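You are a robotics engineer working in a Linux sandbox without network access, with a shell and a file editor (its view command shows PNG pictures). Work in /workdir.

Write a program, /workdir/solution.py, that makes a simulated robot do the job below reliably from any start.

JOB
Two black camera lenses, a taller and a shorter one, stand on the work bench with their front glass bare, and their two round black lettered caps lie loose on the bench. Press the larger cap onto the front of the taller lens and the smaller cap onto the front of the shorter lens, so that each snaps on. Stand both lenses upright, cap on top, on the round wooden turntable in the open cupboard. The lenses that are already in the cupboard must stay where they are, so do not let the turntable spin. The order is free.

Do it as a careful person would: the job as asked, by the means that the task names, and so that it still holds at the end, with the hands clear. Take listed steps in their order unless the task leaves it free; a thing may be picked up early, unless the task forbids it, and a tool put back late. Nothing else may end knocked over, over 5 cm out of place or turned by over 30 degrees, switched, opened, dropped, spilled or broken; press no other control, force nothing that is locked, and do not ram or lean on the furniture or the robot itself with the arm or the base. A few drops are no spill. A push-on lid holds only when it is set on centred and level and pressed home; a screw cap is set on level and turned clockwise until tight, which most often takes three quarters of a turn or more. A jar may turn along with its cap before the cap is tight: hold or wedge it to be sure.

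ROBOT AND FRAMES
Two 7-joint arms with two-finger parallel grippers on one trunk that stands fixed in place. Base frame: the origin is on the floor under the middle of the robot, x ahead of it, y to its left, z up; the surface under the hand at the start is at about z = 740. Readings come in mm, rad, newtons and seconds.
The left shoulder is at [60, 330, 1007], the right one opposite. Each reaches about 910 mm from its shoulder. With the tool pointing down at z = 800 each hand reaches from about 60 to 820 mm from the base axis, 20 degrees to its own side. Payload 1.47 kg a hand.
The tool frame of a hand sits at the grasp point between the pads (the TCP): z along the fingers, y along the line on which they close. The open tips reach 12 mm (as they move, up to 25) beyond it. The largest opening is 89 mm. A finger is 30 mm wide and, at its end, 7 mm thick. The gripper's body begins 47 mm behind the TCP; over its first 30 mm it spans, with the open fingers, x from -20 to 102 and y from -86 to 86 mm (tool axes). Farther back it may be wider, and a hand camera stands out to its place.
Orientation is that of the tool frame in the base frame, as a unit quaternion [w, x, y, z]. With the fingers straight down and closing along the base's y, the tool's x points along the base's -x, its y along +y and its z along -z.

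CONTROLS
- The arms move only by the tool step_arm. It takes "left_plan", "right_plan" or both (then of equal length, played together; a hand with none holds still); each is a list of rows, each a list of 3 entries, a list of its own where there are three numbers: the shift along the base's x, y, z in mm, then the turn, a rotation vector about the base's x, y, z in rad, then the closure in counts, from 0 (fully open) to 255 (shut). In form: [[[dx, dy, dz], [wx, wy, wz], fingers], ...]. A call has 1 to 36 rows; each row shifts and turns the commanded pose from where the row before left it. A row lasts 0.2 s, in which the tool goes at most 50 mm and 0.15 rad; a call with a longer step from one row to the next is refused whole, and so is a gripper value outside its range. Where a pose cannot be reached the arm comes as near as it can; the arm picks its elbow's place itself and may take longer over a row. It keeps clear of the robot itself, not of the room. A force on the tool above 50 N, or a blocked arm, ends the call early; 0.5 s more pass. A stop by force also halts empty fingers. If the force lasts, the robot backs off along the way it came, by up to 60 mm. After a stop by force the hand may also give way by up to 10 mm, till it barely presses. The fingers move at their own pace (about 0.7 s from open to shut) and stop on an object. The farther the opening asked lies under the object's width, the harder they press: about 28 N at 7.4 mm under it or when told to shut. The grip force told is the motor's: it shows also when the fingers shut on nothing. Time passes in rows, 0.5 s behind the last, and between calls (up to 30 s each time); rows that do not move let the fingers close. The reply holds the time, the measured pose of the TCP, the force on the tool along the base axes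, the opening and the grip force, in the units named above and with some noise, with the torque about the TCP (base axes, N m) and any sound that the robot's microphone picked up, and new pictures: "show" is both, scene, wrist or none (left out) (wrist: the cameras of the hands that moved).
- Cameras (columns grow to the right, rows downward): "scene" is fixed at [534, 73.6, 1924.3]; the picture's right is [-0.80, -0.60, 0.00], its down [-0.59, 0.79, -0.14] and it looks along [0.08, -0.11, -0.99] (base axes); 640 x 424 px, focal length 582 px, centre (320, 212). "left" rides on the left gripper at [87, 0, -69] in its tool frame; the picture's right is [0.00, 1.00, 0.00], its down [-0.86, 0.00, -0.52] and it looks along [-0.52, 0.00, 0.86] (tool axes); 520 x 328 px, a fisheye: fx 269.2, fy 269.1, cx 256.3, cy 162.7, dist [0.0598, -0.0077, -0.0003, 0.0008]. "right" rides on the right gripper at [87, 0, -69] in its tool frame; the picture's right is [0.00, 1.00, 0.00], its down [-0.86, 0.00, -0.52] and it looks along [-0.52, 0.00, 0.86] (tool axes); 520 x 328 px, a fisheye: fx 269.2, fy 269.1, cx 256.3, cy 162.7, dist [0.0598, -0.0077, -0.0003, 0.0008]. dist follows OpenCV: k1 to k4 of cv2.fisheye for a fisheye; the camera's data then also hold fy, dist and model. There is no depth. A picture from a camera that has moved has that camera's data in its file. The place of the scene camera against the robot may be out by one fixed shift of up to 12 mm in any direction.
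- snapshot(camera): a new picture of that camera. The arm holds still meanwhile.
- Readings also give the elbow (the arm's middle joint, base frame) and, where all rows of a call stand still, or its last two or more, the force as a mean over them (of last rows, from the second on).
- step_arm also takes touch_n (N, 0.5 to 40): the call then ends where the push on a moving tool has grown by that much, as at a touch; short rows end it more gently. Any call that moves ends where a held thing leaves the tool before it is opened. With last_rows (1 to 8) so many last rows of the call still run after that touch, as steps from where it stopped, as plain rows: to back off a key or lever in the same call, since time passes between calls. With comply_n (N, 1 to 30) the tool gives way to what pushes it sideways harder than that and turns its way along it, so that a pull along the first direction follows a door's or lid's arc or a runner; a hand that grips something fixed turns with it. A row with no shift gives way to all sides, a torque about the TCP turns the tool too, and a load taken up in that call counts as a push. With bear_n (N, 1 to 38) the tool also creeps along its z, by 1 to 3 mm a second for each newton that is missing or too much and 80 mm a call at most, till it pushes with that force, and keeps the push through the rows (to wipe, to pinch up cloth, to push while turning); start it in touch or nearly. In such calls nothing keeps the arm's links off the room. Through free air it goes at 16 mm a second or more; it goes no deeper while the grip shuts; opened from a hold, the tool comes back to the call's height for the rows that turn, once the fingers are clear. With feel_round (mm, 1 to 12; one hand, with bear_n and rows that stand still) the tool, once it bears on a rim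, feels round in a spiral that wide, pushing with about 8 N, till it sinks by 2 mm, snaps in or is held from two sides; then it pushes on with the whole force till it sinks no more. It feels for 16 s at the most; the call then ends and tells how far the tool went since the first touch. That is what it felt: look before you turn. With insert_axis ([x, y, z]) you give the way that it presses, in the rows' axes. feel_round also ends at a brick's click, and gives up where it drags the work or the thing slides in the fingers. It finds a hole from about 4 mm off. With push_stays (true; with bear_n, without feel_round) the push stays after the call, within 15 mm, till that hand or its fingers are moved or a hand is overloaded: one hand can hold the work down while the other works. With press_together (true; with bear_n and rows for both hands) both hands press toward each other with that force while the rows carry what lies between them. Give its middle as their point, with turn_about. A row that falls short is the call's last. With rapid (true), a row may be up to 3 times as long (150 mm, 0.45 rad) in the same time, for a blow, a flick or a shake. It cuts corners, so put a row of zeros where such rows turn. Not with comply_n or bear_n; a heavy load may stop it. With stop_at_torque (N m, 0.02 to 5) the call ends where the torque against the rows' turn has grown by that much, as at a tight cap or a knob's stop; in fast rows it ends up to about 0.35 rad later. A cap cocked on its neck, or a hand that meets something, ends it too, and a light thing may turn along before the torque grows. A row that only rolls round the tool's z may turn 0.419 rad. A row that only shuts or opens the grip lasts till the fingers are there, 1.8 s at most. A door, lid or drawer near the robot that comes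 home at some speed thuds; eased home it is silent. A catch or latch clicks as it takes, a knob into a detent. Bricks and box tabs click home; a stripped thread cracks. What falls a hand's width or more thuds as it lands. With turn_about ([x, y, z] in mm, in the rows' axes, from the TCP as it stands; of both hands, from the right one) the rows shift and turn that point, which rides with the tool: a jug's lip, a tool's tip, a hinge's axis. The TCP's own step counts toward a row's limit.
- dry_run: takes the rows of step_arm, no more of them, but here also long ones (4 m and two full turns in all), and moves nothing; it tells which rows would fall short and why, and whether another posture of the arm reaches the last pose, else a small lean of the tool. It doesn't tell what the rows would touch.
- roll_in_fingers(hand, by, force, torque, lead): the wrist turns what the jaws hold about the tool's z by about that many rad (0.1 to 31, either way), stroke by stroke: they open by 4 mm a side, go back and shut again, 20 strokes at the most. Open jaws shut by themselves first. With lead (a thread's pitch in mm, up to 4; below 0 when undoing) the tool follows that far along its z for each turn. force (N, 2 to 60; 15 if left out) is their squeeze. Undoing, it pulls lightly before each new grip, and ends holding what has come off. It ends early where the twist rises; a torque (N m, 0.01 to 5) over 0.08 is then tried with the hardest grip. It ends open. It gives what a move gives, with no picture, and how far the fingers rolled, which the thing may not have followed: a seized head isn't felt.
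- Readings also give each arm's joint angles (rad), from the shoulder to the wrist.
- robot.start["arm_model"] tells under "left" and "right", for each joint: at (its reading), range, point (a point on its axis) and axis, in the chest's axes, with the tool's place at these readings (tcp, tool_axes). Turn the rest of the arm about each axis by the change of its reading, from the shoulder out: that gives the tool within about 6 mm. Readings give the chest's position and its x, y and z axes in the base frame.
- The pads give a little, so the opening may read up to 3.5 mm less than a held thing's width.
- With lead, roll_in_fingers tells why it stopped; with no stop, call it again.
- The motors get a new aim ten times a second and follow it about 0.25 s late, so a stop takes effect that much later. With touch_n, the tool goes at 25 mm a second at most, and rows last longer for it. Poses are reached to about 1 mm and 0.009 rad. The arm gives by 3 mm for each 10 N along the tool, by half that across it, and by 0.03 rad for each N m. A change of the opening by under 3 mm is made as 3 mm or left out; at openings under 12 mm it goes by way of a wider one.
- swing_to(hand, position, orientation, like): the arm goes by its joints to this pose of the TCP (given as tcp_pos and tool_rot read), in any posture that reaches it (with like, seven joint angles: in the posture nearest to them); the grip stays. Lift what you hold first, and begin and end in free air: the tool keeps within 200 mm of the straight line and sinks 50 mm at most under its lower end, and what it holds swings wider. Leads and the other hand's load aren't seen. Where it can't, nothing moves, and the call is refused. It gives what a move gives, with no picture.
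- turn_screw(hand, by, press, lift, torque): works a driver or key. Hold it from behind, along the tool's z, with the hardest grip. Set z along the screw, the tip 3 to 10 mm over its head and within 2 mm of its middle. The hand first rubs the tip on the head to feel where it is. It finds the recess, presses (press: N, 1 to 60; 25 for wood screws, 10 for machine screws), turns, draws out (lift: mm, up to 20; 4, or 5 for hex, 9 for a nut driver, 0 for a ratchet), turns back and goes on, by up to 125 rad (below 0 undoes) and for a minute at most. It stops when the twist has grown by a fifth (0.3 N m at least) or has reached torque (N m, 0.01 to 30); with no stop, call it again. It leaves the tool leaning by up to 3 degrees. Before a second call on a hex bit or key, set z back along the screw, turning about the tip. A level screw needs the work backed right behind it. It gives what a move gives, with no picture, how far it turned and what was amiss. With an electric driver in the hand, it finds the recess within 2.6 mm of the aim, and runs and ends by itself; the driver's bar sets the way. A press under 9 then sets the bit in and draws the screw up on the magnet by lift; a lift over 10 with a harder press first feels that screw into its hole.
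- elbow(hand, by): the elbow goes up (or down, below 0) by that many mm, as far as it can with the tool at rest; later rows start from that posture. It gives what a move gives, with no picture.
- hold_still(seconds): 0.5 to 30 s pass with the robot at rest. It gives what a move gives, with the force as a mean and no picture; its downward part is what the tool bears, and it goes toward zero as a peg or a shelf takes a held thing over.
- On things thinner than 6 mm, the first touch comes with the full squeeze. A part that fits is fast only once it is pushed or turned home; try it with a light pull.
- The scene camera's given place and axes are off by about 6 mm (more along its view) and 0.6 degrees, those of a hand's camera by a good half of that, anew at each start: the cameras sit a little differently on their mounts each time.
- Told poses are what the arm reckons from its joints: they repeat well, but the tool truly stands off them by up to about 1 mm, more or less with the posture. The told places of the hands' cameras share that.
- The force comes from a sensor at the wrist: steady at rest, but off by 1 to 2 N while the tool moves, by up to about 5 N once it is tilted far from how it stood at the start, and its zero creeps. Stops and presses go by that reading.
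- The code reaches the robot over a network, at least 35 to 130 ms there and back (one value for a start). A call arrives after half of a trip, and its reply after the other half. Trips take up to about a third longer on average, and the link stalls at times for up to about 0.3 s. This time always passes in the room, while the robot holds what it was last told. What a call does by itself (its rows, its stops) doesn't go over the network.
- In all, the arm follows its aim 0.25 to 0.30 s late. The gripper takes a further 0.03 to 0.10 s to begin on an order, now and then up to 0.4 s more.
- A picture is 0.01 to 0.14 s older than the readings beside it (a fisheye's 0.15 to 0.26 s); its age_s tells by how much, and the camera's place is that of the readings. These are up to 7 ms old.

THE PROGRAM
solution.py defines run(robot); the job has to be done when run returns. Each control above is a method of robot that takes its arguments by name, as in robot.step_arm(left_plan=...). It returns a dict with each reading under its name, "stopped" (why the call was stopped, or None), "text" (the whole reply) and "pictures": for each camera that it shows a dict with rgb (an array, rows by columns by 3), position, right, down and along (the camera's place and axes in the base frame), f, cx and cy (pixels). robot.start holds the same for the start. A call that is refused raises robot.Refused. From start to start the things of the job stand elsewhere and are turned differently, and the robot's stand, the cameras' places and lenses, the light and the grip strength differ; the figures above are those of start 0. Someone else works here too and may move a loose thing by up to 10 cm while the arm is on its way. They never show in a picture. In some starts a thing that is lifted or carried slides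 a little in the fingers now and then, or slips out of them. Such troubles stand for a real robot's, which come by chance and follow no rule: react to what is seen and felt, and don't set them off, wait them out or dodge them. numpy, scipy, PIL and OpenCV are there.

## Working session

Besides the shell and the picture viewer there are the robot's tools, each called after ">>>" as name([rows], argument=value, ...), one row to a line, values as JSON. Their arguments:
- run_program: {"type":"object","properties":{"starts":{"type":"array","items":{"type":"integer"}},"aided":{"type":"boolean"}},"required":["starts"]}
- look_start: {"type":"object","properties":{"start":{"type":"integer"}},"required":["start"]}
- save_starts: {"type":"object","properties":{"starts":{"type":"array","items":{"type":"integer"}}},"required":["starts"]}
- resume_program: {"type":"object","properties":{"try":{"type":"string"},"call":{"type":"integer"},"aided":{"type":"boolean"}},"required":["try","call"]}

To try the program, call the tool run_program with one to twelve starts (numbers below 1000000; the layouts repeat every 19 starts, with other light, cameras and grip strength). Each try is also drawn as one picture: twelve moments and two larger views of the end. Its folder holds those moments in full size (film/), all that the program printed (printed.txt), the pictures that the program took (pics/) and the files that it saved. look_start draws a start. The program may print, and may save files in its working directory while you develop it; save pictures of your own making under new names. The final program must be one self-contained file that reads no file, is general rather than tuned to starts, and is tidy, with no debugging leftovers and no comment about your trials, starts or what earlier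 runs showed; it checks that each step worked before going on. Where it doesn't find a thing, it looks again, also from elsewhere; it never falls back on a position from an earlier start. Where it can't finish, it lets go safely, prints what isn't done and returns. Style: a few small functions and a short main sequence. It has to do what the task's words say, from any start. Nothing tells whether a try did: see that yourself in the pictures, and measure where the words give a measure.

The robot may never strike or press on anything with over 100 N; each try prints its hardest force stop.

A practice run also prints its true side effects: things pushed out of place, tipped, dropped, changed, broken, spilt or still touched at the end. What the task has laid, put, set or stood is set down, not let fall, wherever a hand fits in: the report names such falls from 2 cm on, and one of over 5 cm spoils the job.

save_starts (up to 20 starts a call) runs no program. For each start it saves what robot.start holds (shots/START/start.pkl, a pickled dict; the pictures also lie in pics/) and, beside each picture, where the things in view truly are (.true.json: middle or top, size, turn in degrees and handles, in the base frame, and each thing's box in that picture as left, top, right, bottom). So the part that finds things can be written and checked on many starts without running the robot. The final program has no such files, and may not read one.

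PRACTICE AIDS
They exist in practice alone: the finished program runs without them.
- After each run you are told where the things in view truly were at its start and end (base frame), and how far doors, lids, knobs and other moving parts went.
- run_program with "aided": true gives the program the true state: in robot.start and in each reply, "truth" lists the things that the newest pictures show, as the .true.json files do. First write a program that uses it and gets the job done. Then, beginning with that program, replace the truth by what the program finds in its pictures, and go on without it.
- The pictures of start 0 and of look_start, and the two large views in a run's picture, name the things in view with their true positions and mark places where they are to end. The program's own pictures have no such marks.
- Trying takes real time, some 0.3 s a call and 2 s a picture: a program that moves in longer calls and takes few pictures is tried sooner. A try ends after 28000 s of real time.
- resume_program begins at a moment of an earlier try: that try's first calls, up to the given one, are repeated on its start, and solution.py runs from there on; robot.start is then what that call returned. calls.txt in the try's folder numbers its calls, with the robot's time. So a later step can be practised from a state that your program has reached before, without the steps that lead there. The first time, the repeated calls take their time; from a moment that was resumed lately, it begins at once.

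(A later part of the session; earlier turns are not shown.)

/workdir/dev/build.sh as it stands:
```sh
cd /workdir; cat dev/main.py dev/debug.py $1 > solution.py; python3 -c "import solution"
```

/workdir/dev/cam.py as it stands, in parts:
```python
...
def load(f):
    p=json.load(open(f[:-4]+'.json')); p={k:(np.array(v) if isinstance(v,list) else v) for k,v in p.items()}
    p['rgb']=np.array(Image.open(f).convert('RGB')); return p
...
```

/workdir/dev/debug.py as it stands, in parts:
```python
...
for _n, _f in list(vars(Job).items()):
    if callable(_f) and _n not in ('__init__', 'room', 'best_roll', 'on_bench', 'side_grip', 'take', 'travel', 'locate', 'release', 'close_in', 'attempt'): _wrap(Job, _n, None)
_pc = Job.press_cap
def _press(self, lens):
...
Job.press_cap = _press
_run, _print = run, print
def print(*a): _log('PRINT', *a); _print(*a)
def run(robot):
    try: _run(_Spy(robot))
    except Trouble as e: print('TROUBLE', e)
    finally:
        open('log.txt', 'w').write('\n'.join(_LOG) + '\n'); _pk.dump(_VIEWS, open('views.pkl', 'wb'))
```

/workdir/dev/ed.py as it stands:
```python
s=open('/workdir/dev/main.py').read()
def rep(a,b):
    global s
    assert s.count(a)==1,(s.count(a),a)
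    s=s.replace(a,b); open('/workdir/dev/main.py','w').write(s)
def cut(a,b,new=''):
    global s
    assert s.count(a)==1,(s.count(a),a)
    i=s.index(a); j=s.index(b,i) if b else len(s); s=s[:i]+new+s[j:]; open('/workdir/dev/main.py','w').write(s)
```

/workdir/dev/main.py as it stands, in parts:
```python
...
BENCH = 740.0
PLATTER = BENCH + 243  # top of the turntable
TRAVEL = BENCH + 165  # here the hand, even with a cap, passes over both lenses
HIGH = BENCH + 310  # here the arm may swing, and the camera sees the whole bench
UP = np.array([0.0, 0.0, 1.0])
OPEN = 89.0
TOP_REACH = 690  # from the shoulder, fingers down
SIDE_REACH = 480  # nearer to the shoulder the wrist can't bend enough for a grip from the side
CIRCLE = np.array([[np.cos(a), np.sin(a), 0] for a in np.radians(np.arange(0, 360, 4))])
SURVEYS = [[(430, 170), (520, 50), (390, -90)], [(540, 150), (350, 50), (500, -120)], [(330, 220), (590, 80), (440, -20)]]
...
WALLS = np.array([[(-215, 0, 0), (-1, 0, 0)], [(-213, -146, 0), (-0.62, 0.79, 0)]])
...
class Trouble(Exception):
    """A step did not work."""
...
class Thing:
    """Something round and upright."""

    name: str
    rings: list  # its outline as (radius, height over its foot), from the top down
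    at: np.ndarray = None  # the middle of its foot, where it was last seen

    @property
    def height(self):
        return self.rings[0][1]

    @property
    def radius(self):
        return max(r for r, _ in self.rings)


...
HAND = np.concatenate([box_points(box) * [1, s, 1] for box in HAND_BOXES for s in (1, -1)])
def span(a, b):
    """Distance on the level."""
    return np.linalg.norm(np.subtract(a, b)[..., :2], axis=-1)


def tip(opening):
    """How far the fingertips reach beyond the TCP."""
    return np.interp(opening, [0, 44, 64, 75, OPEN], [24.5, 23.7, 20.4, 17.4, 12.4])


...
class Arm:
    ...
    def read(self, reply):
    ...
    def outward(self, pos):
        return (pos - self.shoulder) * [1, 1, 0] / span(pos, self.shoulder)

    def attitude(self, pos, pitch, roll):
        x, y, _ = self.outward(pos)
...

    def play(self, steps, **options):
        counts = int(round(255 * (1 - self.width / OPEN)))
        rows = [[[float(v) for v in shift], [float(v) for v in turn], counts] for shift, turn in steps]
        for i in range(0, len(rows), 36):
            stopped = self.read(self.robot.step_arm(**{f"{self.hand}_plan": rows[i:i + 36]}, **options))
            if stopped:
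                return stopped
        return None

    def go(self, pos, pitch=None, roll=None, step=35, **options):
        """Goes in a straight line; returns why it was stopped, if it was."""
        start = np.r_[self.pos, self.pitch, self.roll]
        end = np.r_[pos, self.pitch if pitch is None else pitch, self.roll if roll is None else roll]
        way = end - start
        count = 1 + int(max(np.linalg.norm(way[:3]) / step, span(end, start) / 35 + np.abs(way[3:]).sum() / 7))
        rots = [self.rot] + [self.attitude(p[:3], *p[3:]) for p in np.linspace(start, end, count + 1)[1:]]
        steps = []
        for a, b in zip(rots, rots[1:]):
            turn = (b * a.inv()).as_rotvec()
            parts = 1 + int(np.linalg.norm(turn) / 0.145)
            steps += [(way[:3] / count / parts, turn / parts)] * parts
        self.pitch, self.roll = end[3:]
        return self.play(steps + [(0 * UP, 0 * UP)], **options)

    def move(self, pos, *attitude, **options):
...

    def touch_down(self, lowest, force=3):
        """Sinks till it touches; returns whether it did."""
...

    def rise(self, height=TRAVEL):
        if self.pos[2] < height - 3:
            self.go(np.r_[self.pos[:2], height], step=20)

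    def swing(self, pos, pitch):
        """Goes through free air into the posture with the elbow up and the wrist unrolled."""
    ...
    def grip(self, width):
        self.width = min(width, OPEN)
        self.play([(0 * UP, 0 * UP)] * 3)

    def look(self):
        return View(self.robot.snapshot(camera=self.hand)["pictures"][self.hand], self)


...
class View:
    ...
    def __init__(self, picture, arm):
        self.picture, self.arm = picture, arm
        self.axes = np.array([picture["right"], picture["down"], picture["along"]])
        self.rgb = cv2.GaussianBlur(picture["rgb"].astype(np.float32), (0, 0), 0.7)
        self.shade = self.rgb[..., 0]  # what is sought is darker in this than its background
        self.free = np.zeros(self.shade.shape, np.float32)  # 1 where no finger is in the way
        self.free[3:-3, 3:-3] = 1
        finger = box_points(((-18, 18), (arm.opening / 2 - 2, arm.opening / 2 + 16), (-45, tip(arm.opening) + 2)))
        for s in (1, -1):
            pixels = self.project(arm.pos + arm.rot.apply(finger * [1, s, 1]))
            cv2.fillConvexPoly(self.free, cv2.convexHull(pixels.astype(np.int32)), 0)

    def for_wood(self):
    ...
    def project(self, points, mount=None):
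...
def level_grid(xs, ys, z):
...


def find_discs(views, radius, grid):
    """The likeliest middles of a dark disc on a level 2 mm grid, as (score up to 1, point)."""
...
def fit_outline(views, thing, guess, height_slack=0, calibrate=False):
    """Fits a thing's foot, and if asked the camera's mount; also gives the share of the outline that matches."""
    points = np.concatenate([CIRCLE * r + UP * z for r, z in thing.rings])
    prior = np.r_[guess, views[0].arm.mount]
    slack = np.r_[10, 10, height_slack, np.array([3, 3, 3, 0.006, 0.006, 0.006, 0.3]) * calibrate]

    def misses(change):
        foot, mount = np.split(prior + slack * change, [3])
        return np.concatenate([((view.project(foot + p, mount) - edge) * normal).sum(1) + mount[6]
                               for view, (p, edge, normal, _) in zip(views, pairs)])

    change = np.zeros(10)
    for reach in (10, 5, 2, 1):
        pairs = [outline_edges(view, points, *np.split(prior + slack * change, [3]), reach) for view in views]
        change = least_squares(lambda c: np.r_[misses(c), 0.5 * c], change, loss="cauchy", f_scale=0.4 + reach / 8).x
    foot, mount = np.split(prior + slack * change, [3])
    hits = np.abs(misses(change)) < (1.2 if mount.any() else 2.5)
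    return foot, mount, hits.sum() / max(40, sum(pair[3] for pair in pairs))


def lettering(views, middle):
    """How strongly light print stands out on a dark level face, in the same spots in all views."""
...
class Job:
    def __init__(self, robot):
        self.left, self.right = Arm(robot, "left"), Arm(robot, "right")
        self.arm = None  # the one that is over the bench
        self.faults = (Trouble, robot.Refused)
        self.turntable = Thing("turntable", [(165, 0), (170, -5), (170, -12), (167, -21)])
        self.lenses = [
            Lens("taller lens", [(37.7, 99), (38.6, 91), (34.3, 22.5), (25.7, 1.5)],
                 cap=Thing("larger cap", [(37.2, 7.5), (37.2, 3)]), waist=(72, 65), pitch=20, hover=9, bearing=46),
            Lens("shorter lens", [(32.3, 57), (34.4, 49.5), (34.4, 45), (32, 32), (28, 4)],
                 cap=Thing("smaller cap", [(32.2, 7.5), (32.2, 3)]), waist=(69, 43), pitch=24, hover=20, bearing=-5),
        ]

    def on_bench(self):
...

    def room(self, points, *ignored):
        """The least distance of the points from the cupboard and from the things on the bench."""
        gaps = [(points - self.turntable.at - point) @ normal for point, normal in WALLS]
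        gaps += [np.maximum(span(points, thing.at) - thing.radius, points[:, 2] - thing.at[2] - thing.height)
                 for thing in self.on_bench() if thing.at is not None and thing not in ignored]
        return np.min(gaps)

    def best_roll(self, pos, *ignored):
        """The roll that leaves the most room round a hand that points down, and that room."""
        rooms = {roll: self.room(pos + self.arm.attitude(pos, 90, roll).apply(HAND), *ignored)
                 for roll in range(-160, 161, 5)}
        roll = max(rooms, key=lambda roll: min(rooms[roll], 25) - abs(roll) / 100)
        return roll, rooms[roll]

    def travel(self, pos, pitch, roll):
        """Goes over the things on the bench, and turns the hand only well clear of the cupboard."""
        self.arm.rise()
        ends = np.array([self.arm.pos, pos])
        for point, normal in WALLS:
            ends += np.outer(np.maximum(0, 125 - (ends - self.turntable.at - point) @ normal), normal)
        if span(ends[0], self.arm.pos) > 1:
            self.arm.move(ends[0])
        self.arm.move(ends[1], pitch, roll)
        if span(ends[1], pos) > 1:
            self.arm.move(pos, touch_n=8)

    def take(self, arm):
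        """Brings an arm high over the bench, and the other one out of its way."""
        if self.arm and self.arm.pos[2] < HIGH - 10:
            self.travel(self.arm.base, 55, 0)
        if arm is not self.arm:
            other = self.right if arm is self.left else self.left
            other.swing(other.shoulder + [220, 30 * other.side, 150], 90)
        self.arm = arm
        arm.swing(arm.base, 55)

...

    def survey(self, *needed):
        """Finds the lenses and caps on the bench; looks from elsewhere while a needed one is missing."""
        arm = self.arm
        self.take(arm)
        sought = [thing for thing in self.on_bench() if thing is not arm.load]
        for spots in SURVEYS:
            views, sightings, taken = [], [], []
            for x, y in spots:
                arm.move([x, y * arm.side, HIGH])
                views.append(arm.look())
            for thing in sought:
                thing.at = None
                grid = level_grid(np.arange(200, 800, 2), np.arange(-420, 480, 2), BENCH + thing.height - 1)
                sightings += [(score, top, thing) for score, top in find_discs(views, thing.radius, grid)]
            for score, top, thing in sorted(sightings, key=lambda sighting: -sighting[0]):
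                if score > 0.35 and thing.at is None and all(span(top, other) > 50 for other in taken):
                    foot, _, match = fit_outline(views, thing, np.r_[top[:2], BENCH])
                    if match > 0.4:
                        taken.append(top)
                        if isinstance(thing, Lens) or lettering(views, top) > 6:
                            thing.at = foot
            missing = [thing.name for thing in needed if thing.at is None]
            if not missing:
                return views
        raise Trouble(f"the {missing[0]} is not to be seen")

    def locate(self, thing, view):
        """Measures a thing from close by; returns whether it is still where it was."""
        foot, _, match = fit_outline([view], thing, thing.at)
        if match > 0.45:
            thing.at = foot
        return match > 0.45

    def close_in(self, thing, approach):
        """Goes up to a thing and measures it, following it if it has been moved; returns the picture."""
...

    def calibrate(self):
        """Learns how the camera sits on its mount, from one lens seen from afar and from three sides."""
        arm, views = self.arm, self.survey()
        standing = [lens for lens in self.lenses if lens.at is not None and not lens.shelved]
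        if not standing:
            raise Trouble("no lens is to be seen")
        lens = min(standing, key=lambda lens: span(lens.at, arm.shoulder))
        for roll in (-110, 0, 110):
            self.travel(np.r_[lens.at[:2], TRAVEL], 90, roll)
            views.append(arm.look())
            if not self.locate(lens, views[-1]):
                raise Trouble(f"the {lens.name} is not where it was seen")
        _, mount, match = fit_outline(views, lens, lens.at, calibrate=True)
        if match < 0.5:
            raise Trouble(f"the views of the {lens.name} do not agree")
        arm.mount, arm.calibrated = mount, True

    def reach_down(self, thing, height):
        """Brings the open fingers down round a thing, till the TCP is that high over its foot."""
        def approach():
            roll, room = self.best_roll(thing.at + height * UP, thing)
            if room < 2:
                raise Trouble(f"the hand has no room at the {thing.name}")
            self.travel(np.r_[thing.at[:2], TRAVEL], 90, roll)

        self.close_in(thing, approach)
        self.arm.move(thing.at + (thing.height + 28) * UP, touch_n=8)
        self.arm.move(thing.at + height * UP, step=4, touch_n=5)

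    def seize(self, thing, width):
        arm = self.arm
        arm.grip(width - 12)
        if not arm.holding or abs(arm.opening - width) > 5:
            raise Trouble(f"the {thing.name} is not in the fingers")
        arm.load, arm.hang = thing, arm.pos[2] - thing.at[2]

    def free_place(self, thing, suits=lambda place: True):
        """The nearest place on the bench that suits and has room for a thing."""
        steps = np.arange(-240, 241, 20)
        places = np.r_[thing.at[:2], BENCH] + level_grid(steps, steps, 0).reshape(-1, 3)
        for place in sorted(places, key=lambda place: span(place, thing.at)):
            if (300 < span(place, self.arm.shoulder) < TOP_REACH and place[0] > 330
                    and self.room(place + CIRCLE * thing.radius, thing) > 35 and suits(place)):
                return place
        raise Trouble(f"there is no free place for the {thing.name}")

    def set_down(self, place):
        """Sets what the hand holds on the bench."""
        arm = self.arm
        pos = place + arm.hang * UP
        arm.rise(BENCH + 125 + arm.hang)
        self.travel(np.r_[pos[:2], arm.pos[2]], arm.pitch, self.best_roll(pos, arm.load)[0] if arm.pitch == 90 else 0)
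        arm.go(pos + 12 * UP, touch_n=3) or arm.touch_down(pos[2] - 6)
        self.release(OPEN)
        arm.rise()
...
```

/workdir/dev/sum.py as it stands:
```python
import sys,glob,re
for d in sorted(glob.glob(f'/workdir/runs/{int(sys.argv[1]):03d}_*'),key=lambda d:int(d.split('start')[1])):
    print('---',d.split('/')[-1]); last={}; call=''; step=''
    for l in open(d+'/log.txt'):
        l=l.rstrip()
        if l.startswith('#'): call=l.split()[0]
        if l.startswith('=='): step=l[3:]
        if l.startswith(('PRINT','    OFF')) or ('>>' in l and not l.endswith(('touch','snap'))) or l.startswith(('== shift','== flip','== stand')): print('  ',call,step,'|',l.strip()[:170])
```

```bash
cd /workdir && python3 - <<'E'
import sys; sys.path.insert(0,'dev')
from ed import *
import ed
rep('''            if stopped:
                return stopped
        return None
''','''            if self.load and not self.holding:
                raise Trouble(f"the {self.load.name} has slipped out of the fingers")
            if stopped:
                return stopped
        return None
''')
rep('''    def look(self):
''','''    def seize(self, thing, width):
        self.grip(width - 12)
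        if not self.holding or abs(self.opening - width) > 4:
            raise Trouble(f"the {thing.name} is not in the fingers")
        self.load, self.hang = thing, self.pos[2] - thing.at[2]

    def release(self, width=OPEN):
        self.load = None
        self.grip(width)

    def press(self):
        """Pushes down ever harder, till something snaps or the force nears its limit, and draws back."""
        spot, pushed = self.pos, np.zeros(3)
        while not self.snapped and self.force[2] < 41 and pushed[2] > -45 and spot[2] - self.pos[2] < 5:
            # Under load the arm bends away from its shoulder, which would drag the work along.
            drift = (0.6 * (spot - self.pos) + 0.1 * self.force) * LEVEL
            push = drift - 3 * (UP + 0.4 * self.outward(spot))
            pushed += push
            if self.play([(push, STILL)]):
                pushed = STILL
                break
        self.play([(-pushed / 3, STILL)] * 3 + [(10 * UP, STILL)])

    def look(self):
''')
rep('''UP = np.array([0.0, 0.0, 1.0])
''','''UP, LEVEL, STILL = np.array([[0.0, 0, 1], [1, 1, 0], [0, 0, 0]])
''')
rep("(pos - self.shoulder) * [1, 1, 0] /","(pos - self.shoulder) * LEVEL /")
rep("steps + [(0 * UP, 0 * UP)]","steps + [(STILL, STILL)]")
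rep("self.play([(0 * UP, 0 * UP)] * 3)","self.play([(STILL, STILL)] * 3)")
rep("self.go(np.r_[self.pos[:2], height], step=20)","self.move(np.r_[self.pos[:2], height])")
rep('''            pixels = self.project(arm.pos + arm.rot.apply(finger * [1, s, 1]))
            cv2.fillConvexPoly(self.free, cv2.convexHull(pixels.astype(np.int32)), 0)
''','''            self.hide(arm.pos + arm.rot.apply(finger * [1, s, 1]))

    def hide(self, points):
        cv2.fillConvexPoly(self.free, cv2.convexHull(self.project(points).astype(np.int32)), 0)
''')
rep("np.array([3, 3, 3, 0.006","np.array([4, 4, 5, 0.006")
rep("for reach in (10, 5, 2, 1):","for reach in (18, 10, 5, 2, 1)[not calibrate:]:")
cut("    def room(self, points","    def best_roll",'''    def obstacles(self, *ignored):
        return [thing for thing in self.on_bench() if thing.at is not None and thing not in (self.arm.load, *ignored)]

    def room(self, points, *ignored):
        """The least distance of the points from the cupboard and from the things on the bench."""
        gaps = [(points - self.turntable.at - point) @ normal for point, normal in WALLS]
        gaps += [np.maximum(span(points, thing.at) - thing.radius, points[:, 2] - thing.top[2])
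                 for thing in self.obstacles(*ignored)]
        return np.min(gaps)

''')
rep('''    @property
    def radius(self):''','''    @property
    def top(self):
        return self.at + self.height * UP

    @property
    def radius(self):''')
cut("    def travel(self","    def take(",'''    def carrying_height(self, way):
        """How high the TCP has to be along the way for the hand and its load to pass over everything."""
        arm, swept = self.arm, []
        for pose in np.linspace(way[:-1], way[1:], 15).reshape(-1, 5):
            shape = np.r_[arm.attitude(pose[:3], *pose[3:]).apply(HAND), CIRCLE * arm.load.radius - arm.hang * UP]
            swept.append(pose[:3] * LEVEL + shape)
        swept = np.concatenate(swept)
        heights = [thing.top[2] - swept[span(swept, thing.at) < thing.radius + 12, 2].min(initial=np.inf)
                   for thing in self.obstacles()]
        return max([BENCH + arm.hang] + heights) + 14

    def travel(self, pos, pitch, roll):
        """Goes over the things on the bench, and turns the hand only well clear of the cupboard."""
        arm = self.arm
        way = np.array([[*arm.pos, arm.pitch, arm.roll]] * 3 + [[*pos, pitch, roll]] * 3)
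        for point, normal in WALLS:
            way[2:4, :3] += np.outer(np.maximum(0, 125 - (way[2:4, :3] - self.turntable.at - point) @ normal), normal)
        way[1:5, 2] = np.maximum(way[1:5, 2], self.carrying_height(way[1:5]) if arm.load else TRAVEL)
        for last, pose in zip(way, way[1:]):
            if np.abs(pose - last).max() > 2:
                arm.move(pose[:3], *pose[3:])

''')
cut("    def survey(self","    def locate(",'''    def identify(self, views):
        """Gives each thing that is missing the dark disc that fits it best."""
        sightings, blanks = [], []
        for thing in self.missing():
            grid = level_grid(np.arange(220, 800, 2), np.arange(-420, 560, 2), BENCH + thing.height - 1)
            sightings += [(score, top, thing) for score, top in find_discs(views, thing.radius, grid)]
        for score, top, thing in sorted(sightings, key=lambda sighting: -sighting[0]):
            taken = [other.at for other in self.obstacles()] + [foot for _, foot in blanks]
            if score > 0.35 and thing.at is None and all(span(top, other) > 50 for other in taken):
                foot, _, match = fit_outline(views, thing, np.r_[top[:2], BENCH])
                if match > 0.4 and (thing in self.lenses or lettering(views, top) > 4.5):
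                    thing.at, thing.face_down = foot, False
                elif match > 0.4:
                    blanks.append((thing, foot))
        for lens in self.lenses:
            if lens.cap in self.missing() and lens in self.obstacles() and lettering(views, lens.top + 6 * UP) > 8:
                lens.cap.at = lens.top - UP
        if not self.missing():
            self.strangers = [foot for _, foot in blanks] or self.strangers
        for cap, foot in blanks:
            if cap.at is None and cap.handled and all(span(foot, other) > 30 for other in self.strangers):
                cap.at, cap.face_down = foot, True

    def survey(self, *needed):
        """Finds the lenses and caps on the bench, and looks from elsewhere while one is missing."""
        arm = self.arm
        self.take(arm)
        for thing in self.obstacles():
            thing.at = None
        for spots in SURVEYS:
            views = []
            for x, y in spots:
                arm.move([x, y * arm.side, HIGH])
                views.append(arm.look())
            self.identify(views)
            if not self.missing():
                break
        for thing in needed:
            if thing.at is None:
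                raise Trouble(f"the {thing.name} is not to be seen")
        return views

''')
rep('''    def obstacles(self''','''    def missing(self):
        return [thing for thing in self.on_bench() if thing.at is None]

    def obstacles(self''')
rep('''    at: np.ndarray = None  # the middle of its foot, where it was last seen
''','''    at: np.ndarray = None  # the middle of its foot, where it was last seen
    handled: bool = False
    face_down: bool = False
''')
rep("        self.load, self.hang = thing, self.pos[2] - thing.at[2]\n\n    def release(self, width=OPEN)","        self.load, self.hang, thing.handled = thing, self.pos[2] - thing.at[2], True\n\n    def release(self, width=OPEN)")
rep('''        self.faults = (Trouble''','''        self.strangers = []  # black discs without lettering, such as filters
        self.faults = (Trouble''')
rep("pitch=20, hover=9,","pitch=20, hover=15,")
cut("    def calibrate(self):",None,'''    def calibrate(self):
        """Learns how the camera sits on its mount, from one lens seen from afar and from three sides."""
        arm = self.arm
        arm.mount = np.zeros(7)
        views = self.survey()
        standing = [lens for lens in self.lenses if lens in self.obstacles()]
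        if not standing:
            raise Trouble("no lens is to be seen")
        lens = min(standing, key=lambda lens: span(lens.at, arm.shoulder))
        for roll in (-110, 0, 110):
            self.travel(np.r_[lens.at[:2], TRAVEL], 90, roll)
            views.append(arm.look())
        lens.at, arm.mount, _ = fit_outline(views, lens, lens.at, calibrate=True)
        for view in views[-3:]:
            foot, _, match = fit_outline([view], lens, lens.at)
            if match < 0.35 or span(foot, lens.at) > 2:
                raise Trouble(f"the views of the {lens.name} do not agree")
        arm.calibrated = True

    def reach_down(self, thing, height):
        """Brings the open fingers down round a thing, till the TCP is that high over its foot."""
        def approach():
            roll, room = self.best_roll(thing.at + height * UP, thing)
            if room < 2:
                raise Trouble(f"the hand has no room at the {thing.name}")
            self.travel(np.r_[thing.at[:2], TRAVEL], 90, roll)

        self.close_in(thing, approach)
        self.arm.move(thing.top + 28 * UP, touch_n=8)
        self.arm.move(thing.at + height * UP, step=4, touch_n=5)

    def free_place(self, thing, suits):
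        """The nearest place on the bench that suits and has room for a thing."""
        steps = np.arange(-300, 301, 15)
        places = np.r_[thing.at[:2], BENCH] + level_grid(steps, steps, 0).reshape(-1, 3)
        for place in places[np.argsort(span(places, thing.at))]:
            if (place[0] > 330 and place[1] < self.turntable.at[1] + 250 and span(place, self.arm.shoulder) < TOP_REACH
                    and self.room(place + CIRCLE * thing.radius, thing) > 35 and suits(place)):
                return place
        raise Trouble(f"there is no free place for the {thing.name}")

    def set_down(self, place):
        """Sets what the hand holds on the bench."""
        arm = self.arm
        pos = place + arm.hang * UP
        self.travel(pos + 14 * UP, arm.pitch, self.best_roll(pos)[0] if arm.pitch == 90 else 0)
        arm.touch_down(pos[2] - 6)
        arm.load.at = place
        arm.release()

    def side_grip(self, lens, foot):
        """Where the left TCP is while it holds a lens whose foot is there."""
        return foot + lens.waist[1] * UP - 6 * self.left.outward(foot)

    def open_at_side(self, lens, foot, margin=0):
        """Whether the left hand could take a lens from the side if it stood there."""
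        arm, pos = self.left, self.side_grip(lens, foot)
        shadow = (pos + arm.attitude(pos, lens.pitch, 0).apply(HAND)) * LEVEL + (BENCH + 35) * UP
        return span(foot, arm.shoulder) > SIDE_REACH + margin and self.room(shadow, lens) > 12 + margin

    def shift(self, lens):
        """Stands a lens where it is clear of everything else."""
        self.reach_down(lens, lens.height - 8)
        place = self.free_place(lens, lambda place: self.open_at_side(lens, place, 10))
        self.arm.seize(lens, 2 * lens.radius)
        self.set_down(place)

    def pinch_cap(self, cap, lift):
        """Takes a cap by its rim; the bench, once touched, gives the height."""
        arm = self.arm
        if not arm.touch_down(arm.pos[2] - 10):
            raise Trouble("the bench is not felt")
        arm.move(np.r_[cap.at[:2], arm.pos[2] + lift], step=4)
        arm.seize(cap, 2 * cap.radius)

    def pick_cap(self, cap):
        if self.best_roll(cap.at + tip(OPEN) * UP, cap)[1] < 6:
            near = [lens for lens in self.lenses if lens in self.obstacles() and span(lens.at, cap.at) < 130]
            if near:
                self.shift(min(near, key=lambda lens: span(lens.at, cap.at) - lens.height / 2))
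        self.reach_down(cap, tip(OPEN) + 4)
        self.pinch_cap(cap, tip(2 * cap.radius) - tip(OPEN) + 0.5)

    def turn_over(self, cap):
        """Takes a cap that lies face down with the hand leaning back, tilts it past upright and lets it lie over."""
        arm = self.arm

        def suits(place):
            return SIDE_REACH < span(place, arm.shoulder) < SIDE_REACH + 25 and all(
                self.room(place + 30 * UP + arm.attitude(place, pitch, 0).apply(HAND), cap) > 10 for pitch in (20, 125))

        place = self.free_place(cap, suits)
        self.pick_cap(cap)
        self.set_down(place)
        arm.move(place + 45 * UP)
        arm.move(place + 45 * UP, 125, 0)
        arm.move(place + 24 * UP, step=4)
        self.pinch_cap(cap, 0.8 * (tip(2 * cap.radius) - tip(OPEN)))
        arm.move(place + 60 * UP)
        arm.move(place + 60 * UP, 20)
        arm.touch_down(BENCH + 33)
        arm.release()
        arm.rise()

    def lay_cap(self, lens):
        """Lays the held cap into the lens's front ring, both measured in one picture."""
        arm, cap = self.arm, lens.cap

        def approach():
            roll, _ = self.best_roll(lens.top + arm.hang * UP, lens)
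            aside = arm.attitude(lens.at, 90, roll).apply([-lens.radius - 28, 0, 0])
            self.travel(lens.top + aside + (arm.hang + 20) * UP, 90, roll)

        view = self.close_in(lens, approach)
        foot, _, match = fit_outline([view], cap, arm.pos - arm.hang * UP, height_slack=1)
        offset = (foot - arm.pos) * LEVEL if match > 0.5 else STILL
        seat = lens.top + (arm.hang - 1) * UP - offset
        arm.move(seat + 15 * UP, step=20)
        for height in (9, 5):
            arm.move(seat + height * UP, step=3, touch_n=5)
        if not arm.touch_down(seat[2] - 4):
            raise Trouble(f"the {lens.name} is not felt under the cap")
        arm.release(2 * cap.radius + 12)

    def press_cap(self, lens):
        """Pushes on the middle of the cap with shut fingers; returns whether it snapped."""
        arm, top = self.arm, lens.top + (7 + tip(0)) * UP
        arm.move(top + 10 * UP, step=8)
        arm.grip(0)
        arm.move(top + 5 * UP, step=4)
        if not arm.touch_down(top[2] - 4):
            raise Trouble(f"the {lens.cap.name} is not felt on the lens")
        arm.press()
        arm.grip(OPEN)
        return arm.snapped

    def tug_cap(self, lens):
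        """Lifts the cap that lies on a lens; returns whether it is fast, and else keeps it in the hand."""
        arm, cap = self.arm, lens.cap
        cap.at = lens.top - UP
        pos = lens.top + (tip(2 * cap.radius) + 1.5) * UP
        self.travel(pos + 15 * UP, 90, self.best_roll(pos, lens, cap)[0])
        arm.move(pos, step=3, touch_n=3)
        empty = arm.force[2]
        arm.seize(cap, 2 * cap.radius)
        arm.move(pos + 8 * UP, step=2)
        if empty - arm.force[2] < 1.5:
            return False
        arm.touch_down(pos[2] - 3)
        arm.release()
        return True

    def cap_lens(self, lens):
        cap = lens.cap
        self.survey(lens, cap)
        self.take(self.left if span([lens.at, cap.at], self.left.shoulder).max() < TOP_REACH else self.right)
        if not self.arm.calibrated:
            self.calibrate()
            self.survey(lens, cap)
        if cap.face_down:
            self.turn_over(cap)
            self.survey(lens, cap)
            if cap.face_down:
                raise Trouble(f"the {cap.name} still lies face down")
        self.arm.snapped = False
        if cap.at[2] > BENCH:
            lens.capped = self.tug_cap(lens)
        else:
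            self.pick_cap(cap)
        for _ in range(3):
            if not lens.capped:
                self.lay_cap(lens)
                lens.capped = self.press_cap(lens) or self.tug_cap(lens)
        if not lens.capped:
            raise Trouble(f"the {cap.name} does not snap on")
        lens.rings.insert(0, (cap.radius, lens.height + 5.5))

    def pick_lens(self, lens):
        arm = self.left

        def approach():
            if not self.open_at_side(lens, lens.at):
                self.shift(lens)
                self.take(arm)
            pos = self.side_grip(lens, lens.at) - 30 * arm.outward(lens.at)
            arm.swing(np.r_[pos[:2], HIGH], lens.pitch)
            arm.move(pos + 100 * UP)

        self.take(arm)
        self.survey(lens)
        self.close_in(lens, approach)
        pos = self.side_grip(lens, lens.at)
        arm.move(pos - 20 * arm.outward(pos) + 55 * UP, touch_n=6)
        arm.move(pos, touch_n=5)
        arm.seize(lens, lens.waist[0])

    def shelve(self, lens):
        arm = self.left
        angle = np.radians(lens.bearing)
        place = self.turntable.at + 118 * np.array([-np.cos(angle), np.sin(angle), 0])
        pos = self.side_grip(lens, place)
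        gate = np.array([self.turntable.at[0] - 290, pos[1], pos[2] + lens.hover])
        self.pick_lens(lens)
        arm.move(np.r_[arm.pos[:2], BENCH + 120 + arm.hang], step=25)
        arm.move(gate, step=25)
        foot, _, match = fit_outline([arm.look()], lens, arm.pos + place - pos, height_slack=10)
        if match < 0.25 or foot[2] < PLATTER + 7:
            raise Trouble(f"the {lens.name} has slid in the fingers")
        arm.move(pos + lens.hover * UP, touch_n=4)
        if not arm.touch_down(pos[2] - 8, 2.5):
            raise Trouble("the turntable is not felt")
        arm.release(lens.waist[0] + 11)
        lens.shelved, lens.at = True, place
        arm.move(arm.pos - 35 * arm.outward(pos), step=5)
        arm.move(gate, step=15)
        if fit_outline([arm.look()], lens, place)[2] < 0.2:
            print(f"The {lens.name} is not seen to stand where it was set down.")
        arm.move(gate - [100, 0, 0])

    def let_go(self):
        """Leaves the cupboard, sets what the hand holds on the bench and opens the hand."""
        arm = self.arm
        if self.turntable.at is None:
            return
        if arm.pitch < 45 and arm.pos[0] > self.turntable.at[0] - 340 and arm.pos[2] > PLATTER:
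            arm.move(np.r_[self.turntable.at[0] - 345, arm.pos[1:]], step=10)
        if arm.load and arm.holding:
            thing = arm.load
            self.set_down(self.free_place(thing, lambda place: arm.pitch > 45 or self.open_at_side(thing, place, 10)))
        arm.release()
        arm.rise()

    def attempt(self, step, *things):
        """Does a step, if need be several times; returns whether it worked."""
        for _ in range(5):
            try:
                step(*things)
                return True
            except self.faults as fault:
                print(f"{step.__name__}: {fault}")
                self.let_go()
        return False


def run(robot):
    job = Job(robot)
    try:
        if job.attempt(job.find_turntable) and job.attempt(job.calibrate):
            capped = [lens for lens in job.lenses if job.attempt(job.cap_lens, lens)]
            job.attempt(job.find_turntable)
            for lens in capped:
                job.attempt(job.shelve, lens)
            job.take(job.left)
    except job.faults as fault:
        print(f"Stopped: {fault}")
    for lens in job.lenses:
        if not lens.capped:
            print(f"Not done: the {lens.cap.name} is not on the {lens.name}.")
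        if not lens.shelved:
            print(f"Not done: the {lens.name} is not on the turntable.")
''')
d=open('dev/debug.py').read()
d=d.replace("'close_in', 'attempt')","'close_in', 'attempt', 'missing', 'obstacles', 'carrying_height', 'identify', 'open_at_side', 'pinch_cap', 'reach_down')")
a=d.index("_pc = Job.press_cap"); b=d.index("_run, _print")
d=d[:a]+d[b:]
d=d.replace("    except Trouble as e: print('TROUBLE', e)\n","")
open('dev/debug.py','w').write(d)
E
sed -i "s/'== flip'/'== turn_over','== tug'/" dev/sum.py; sh dev/build.sh; wc -l dev/main.py
```

```text
726 dev/main.py
```

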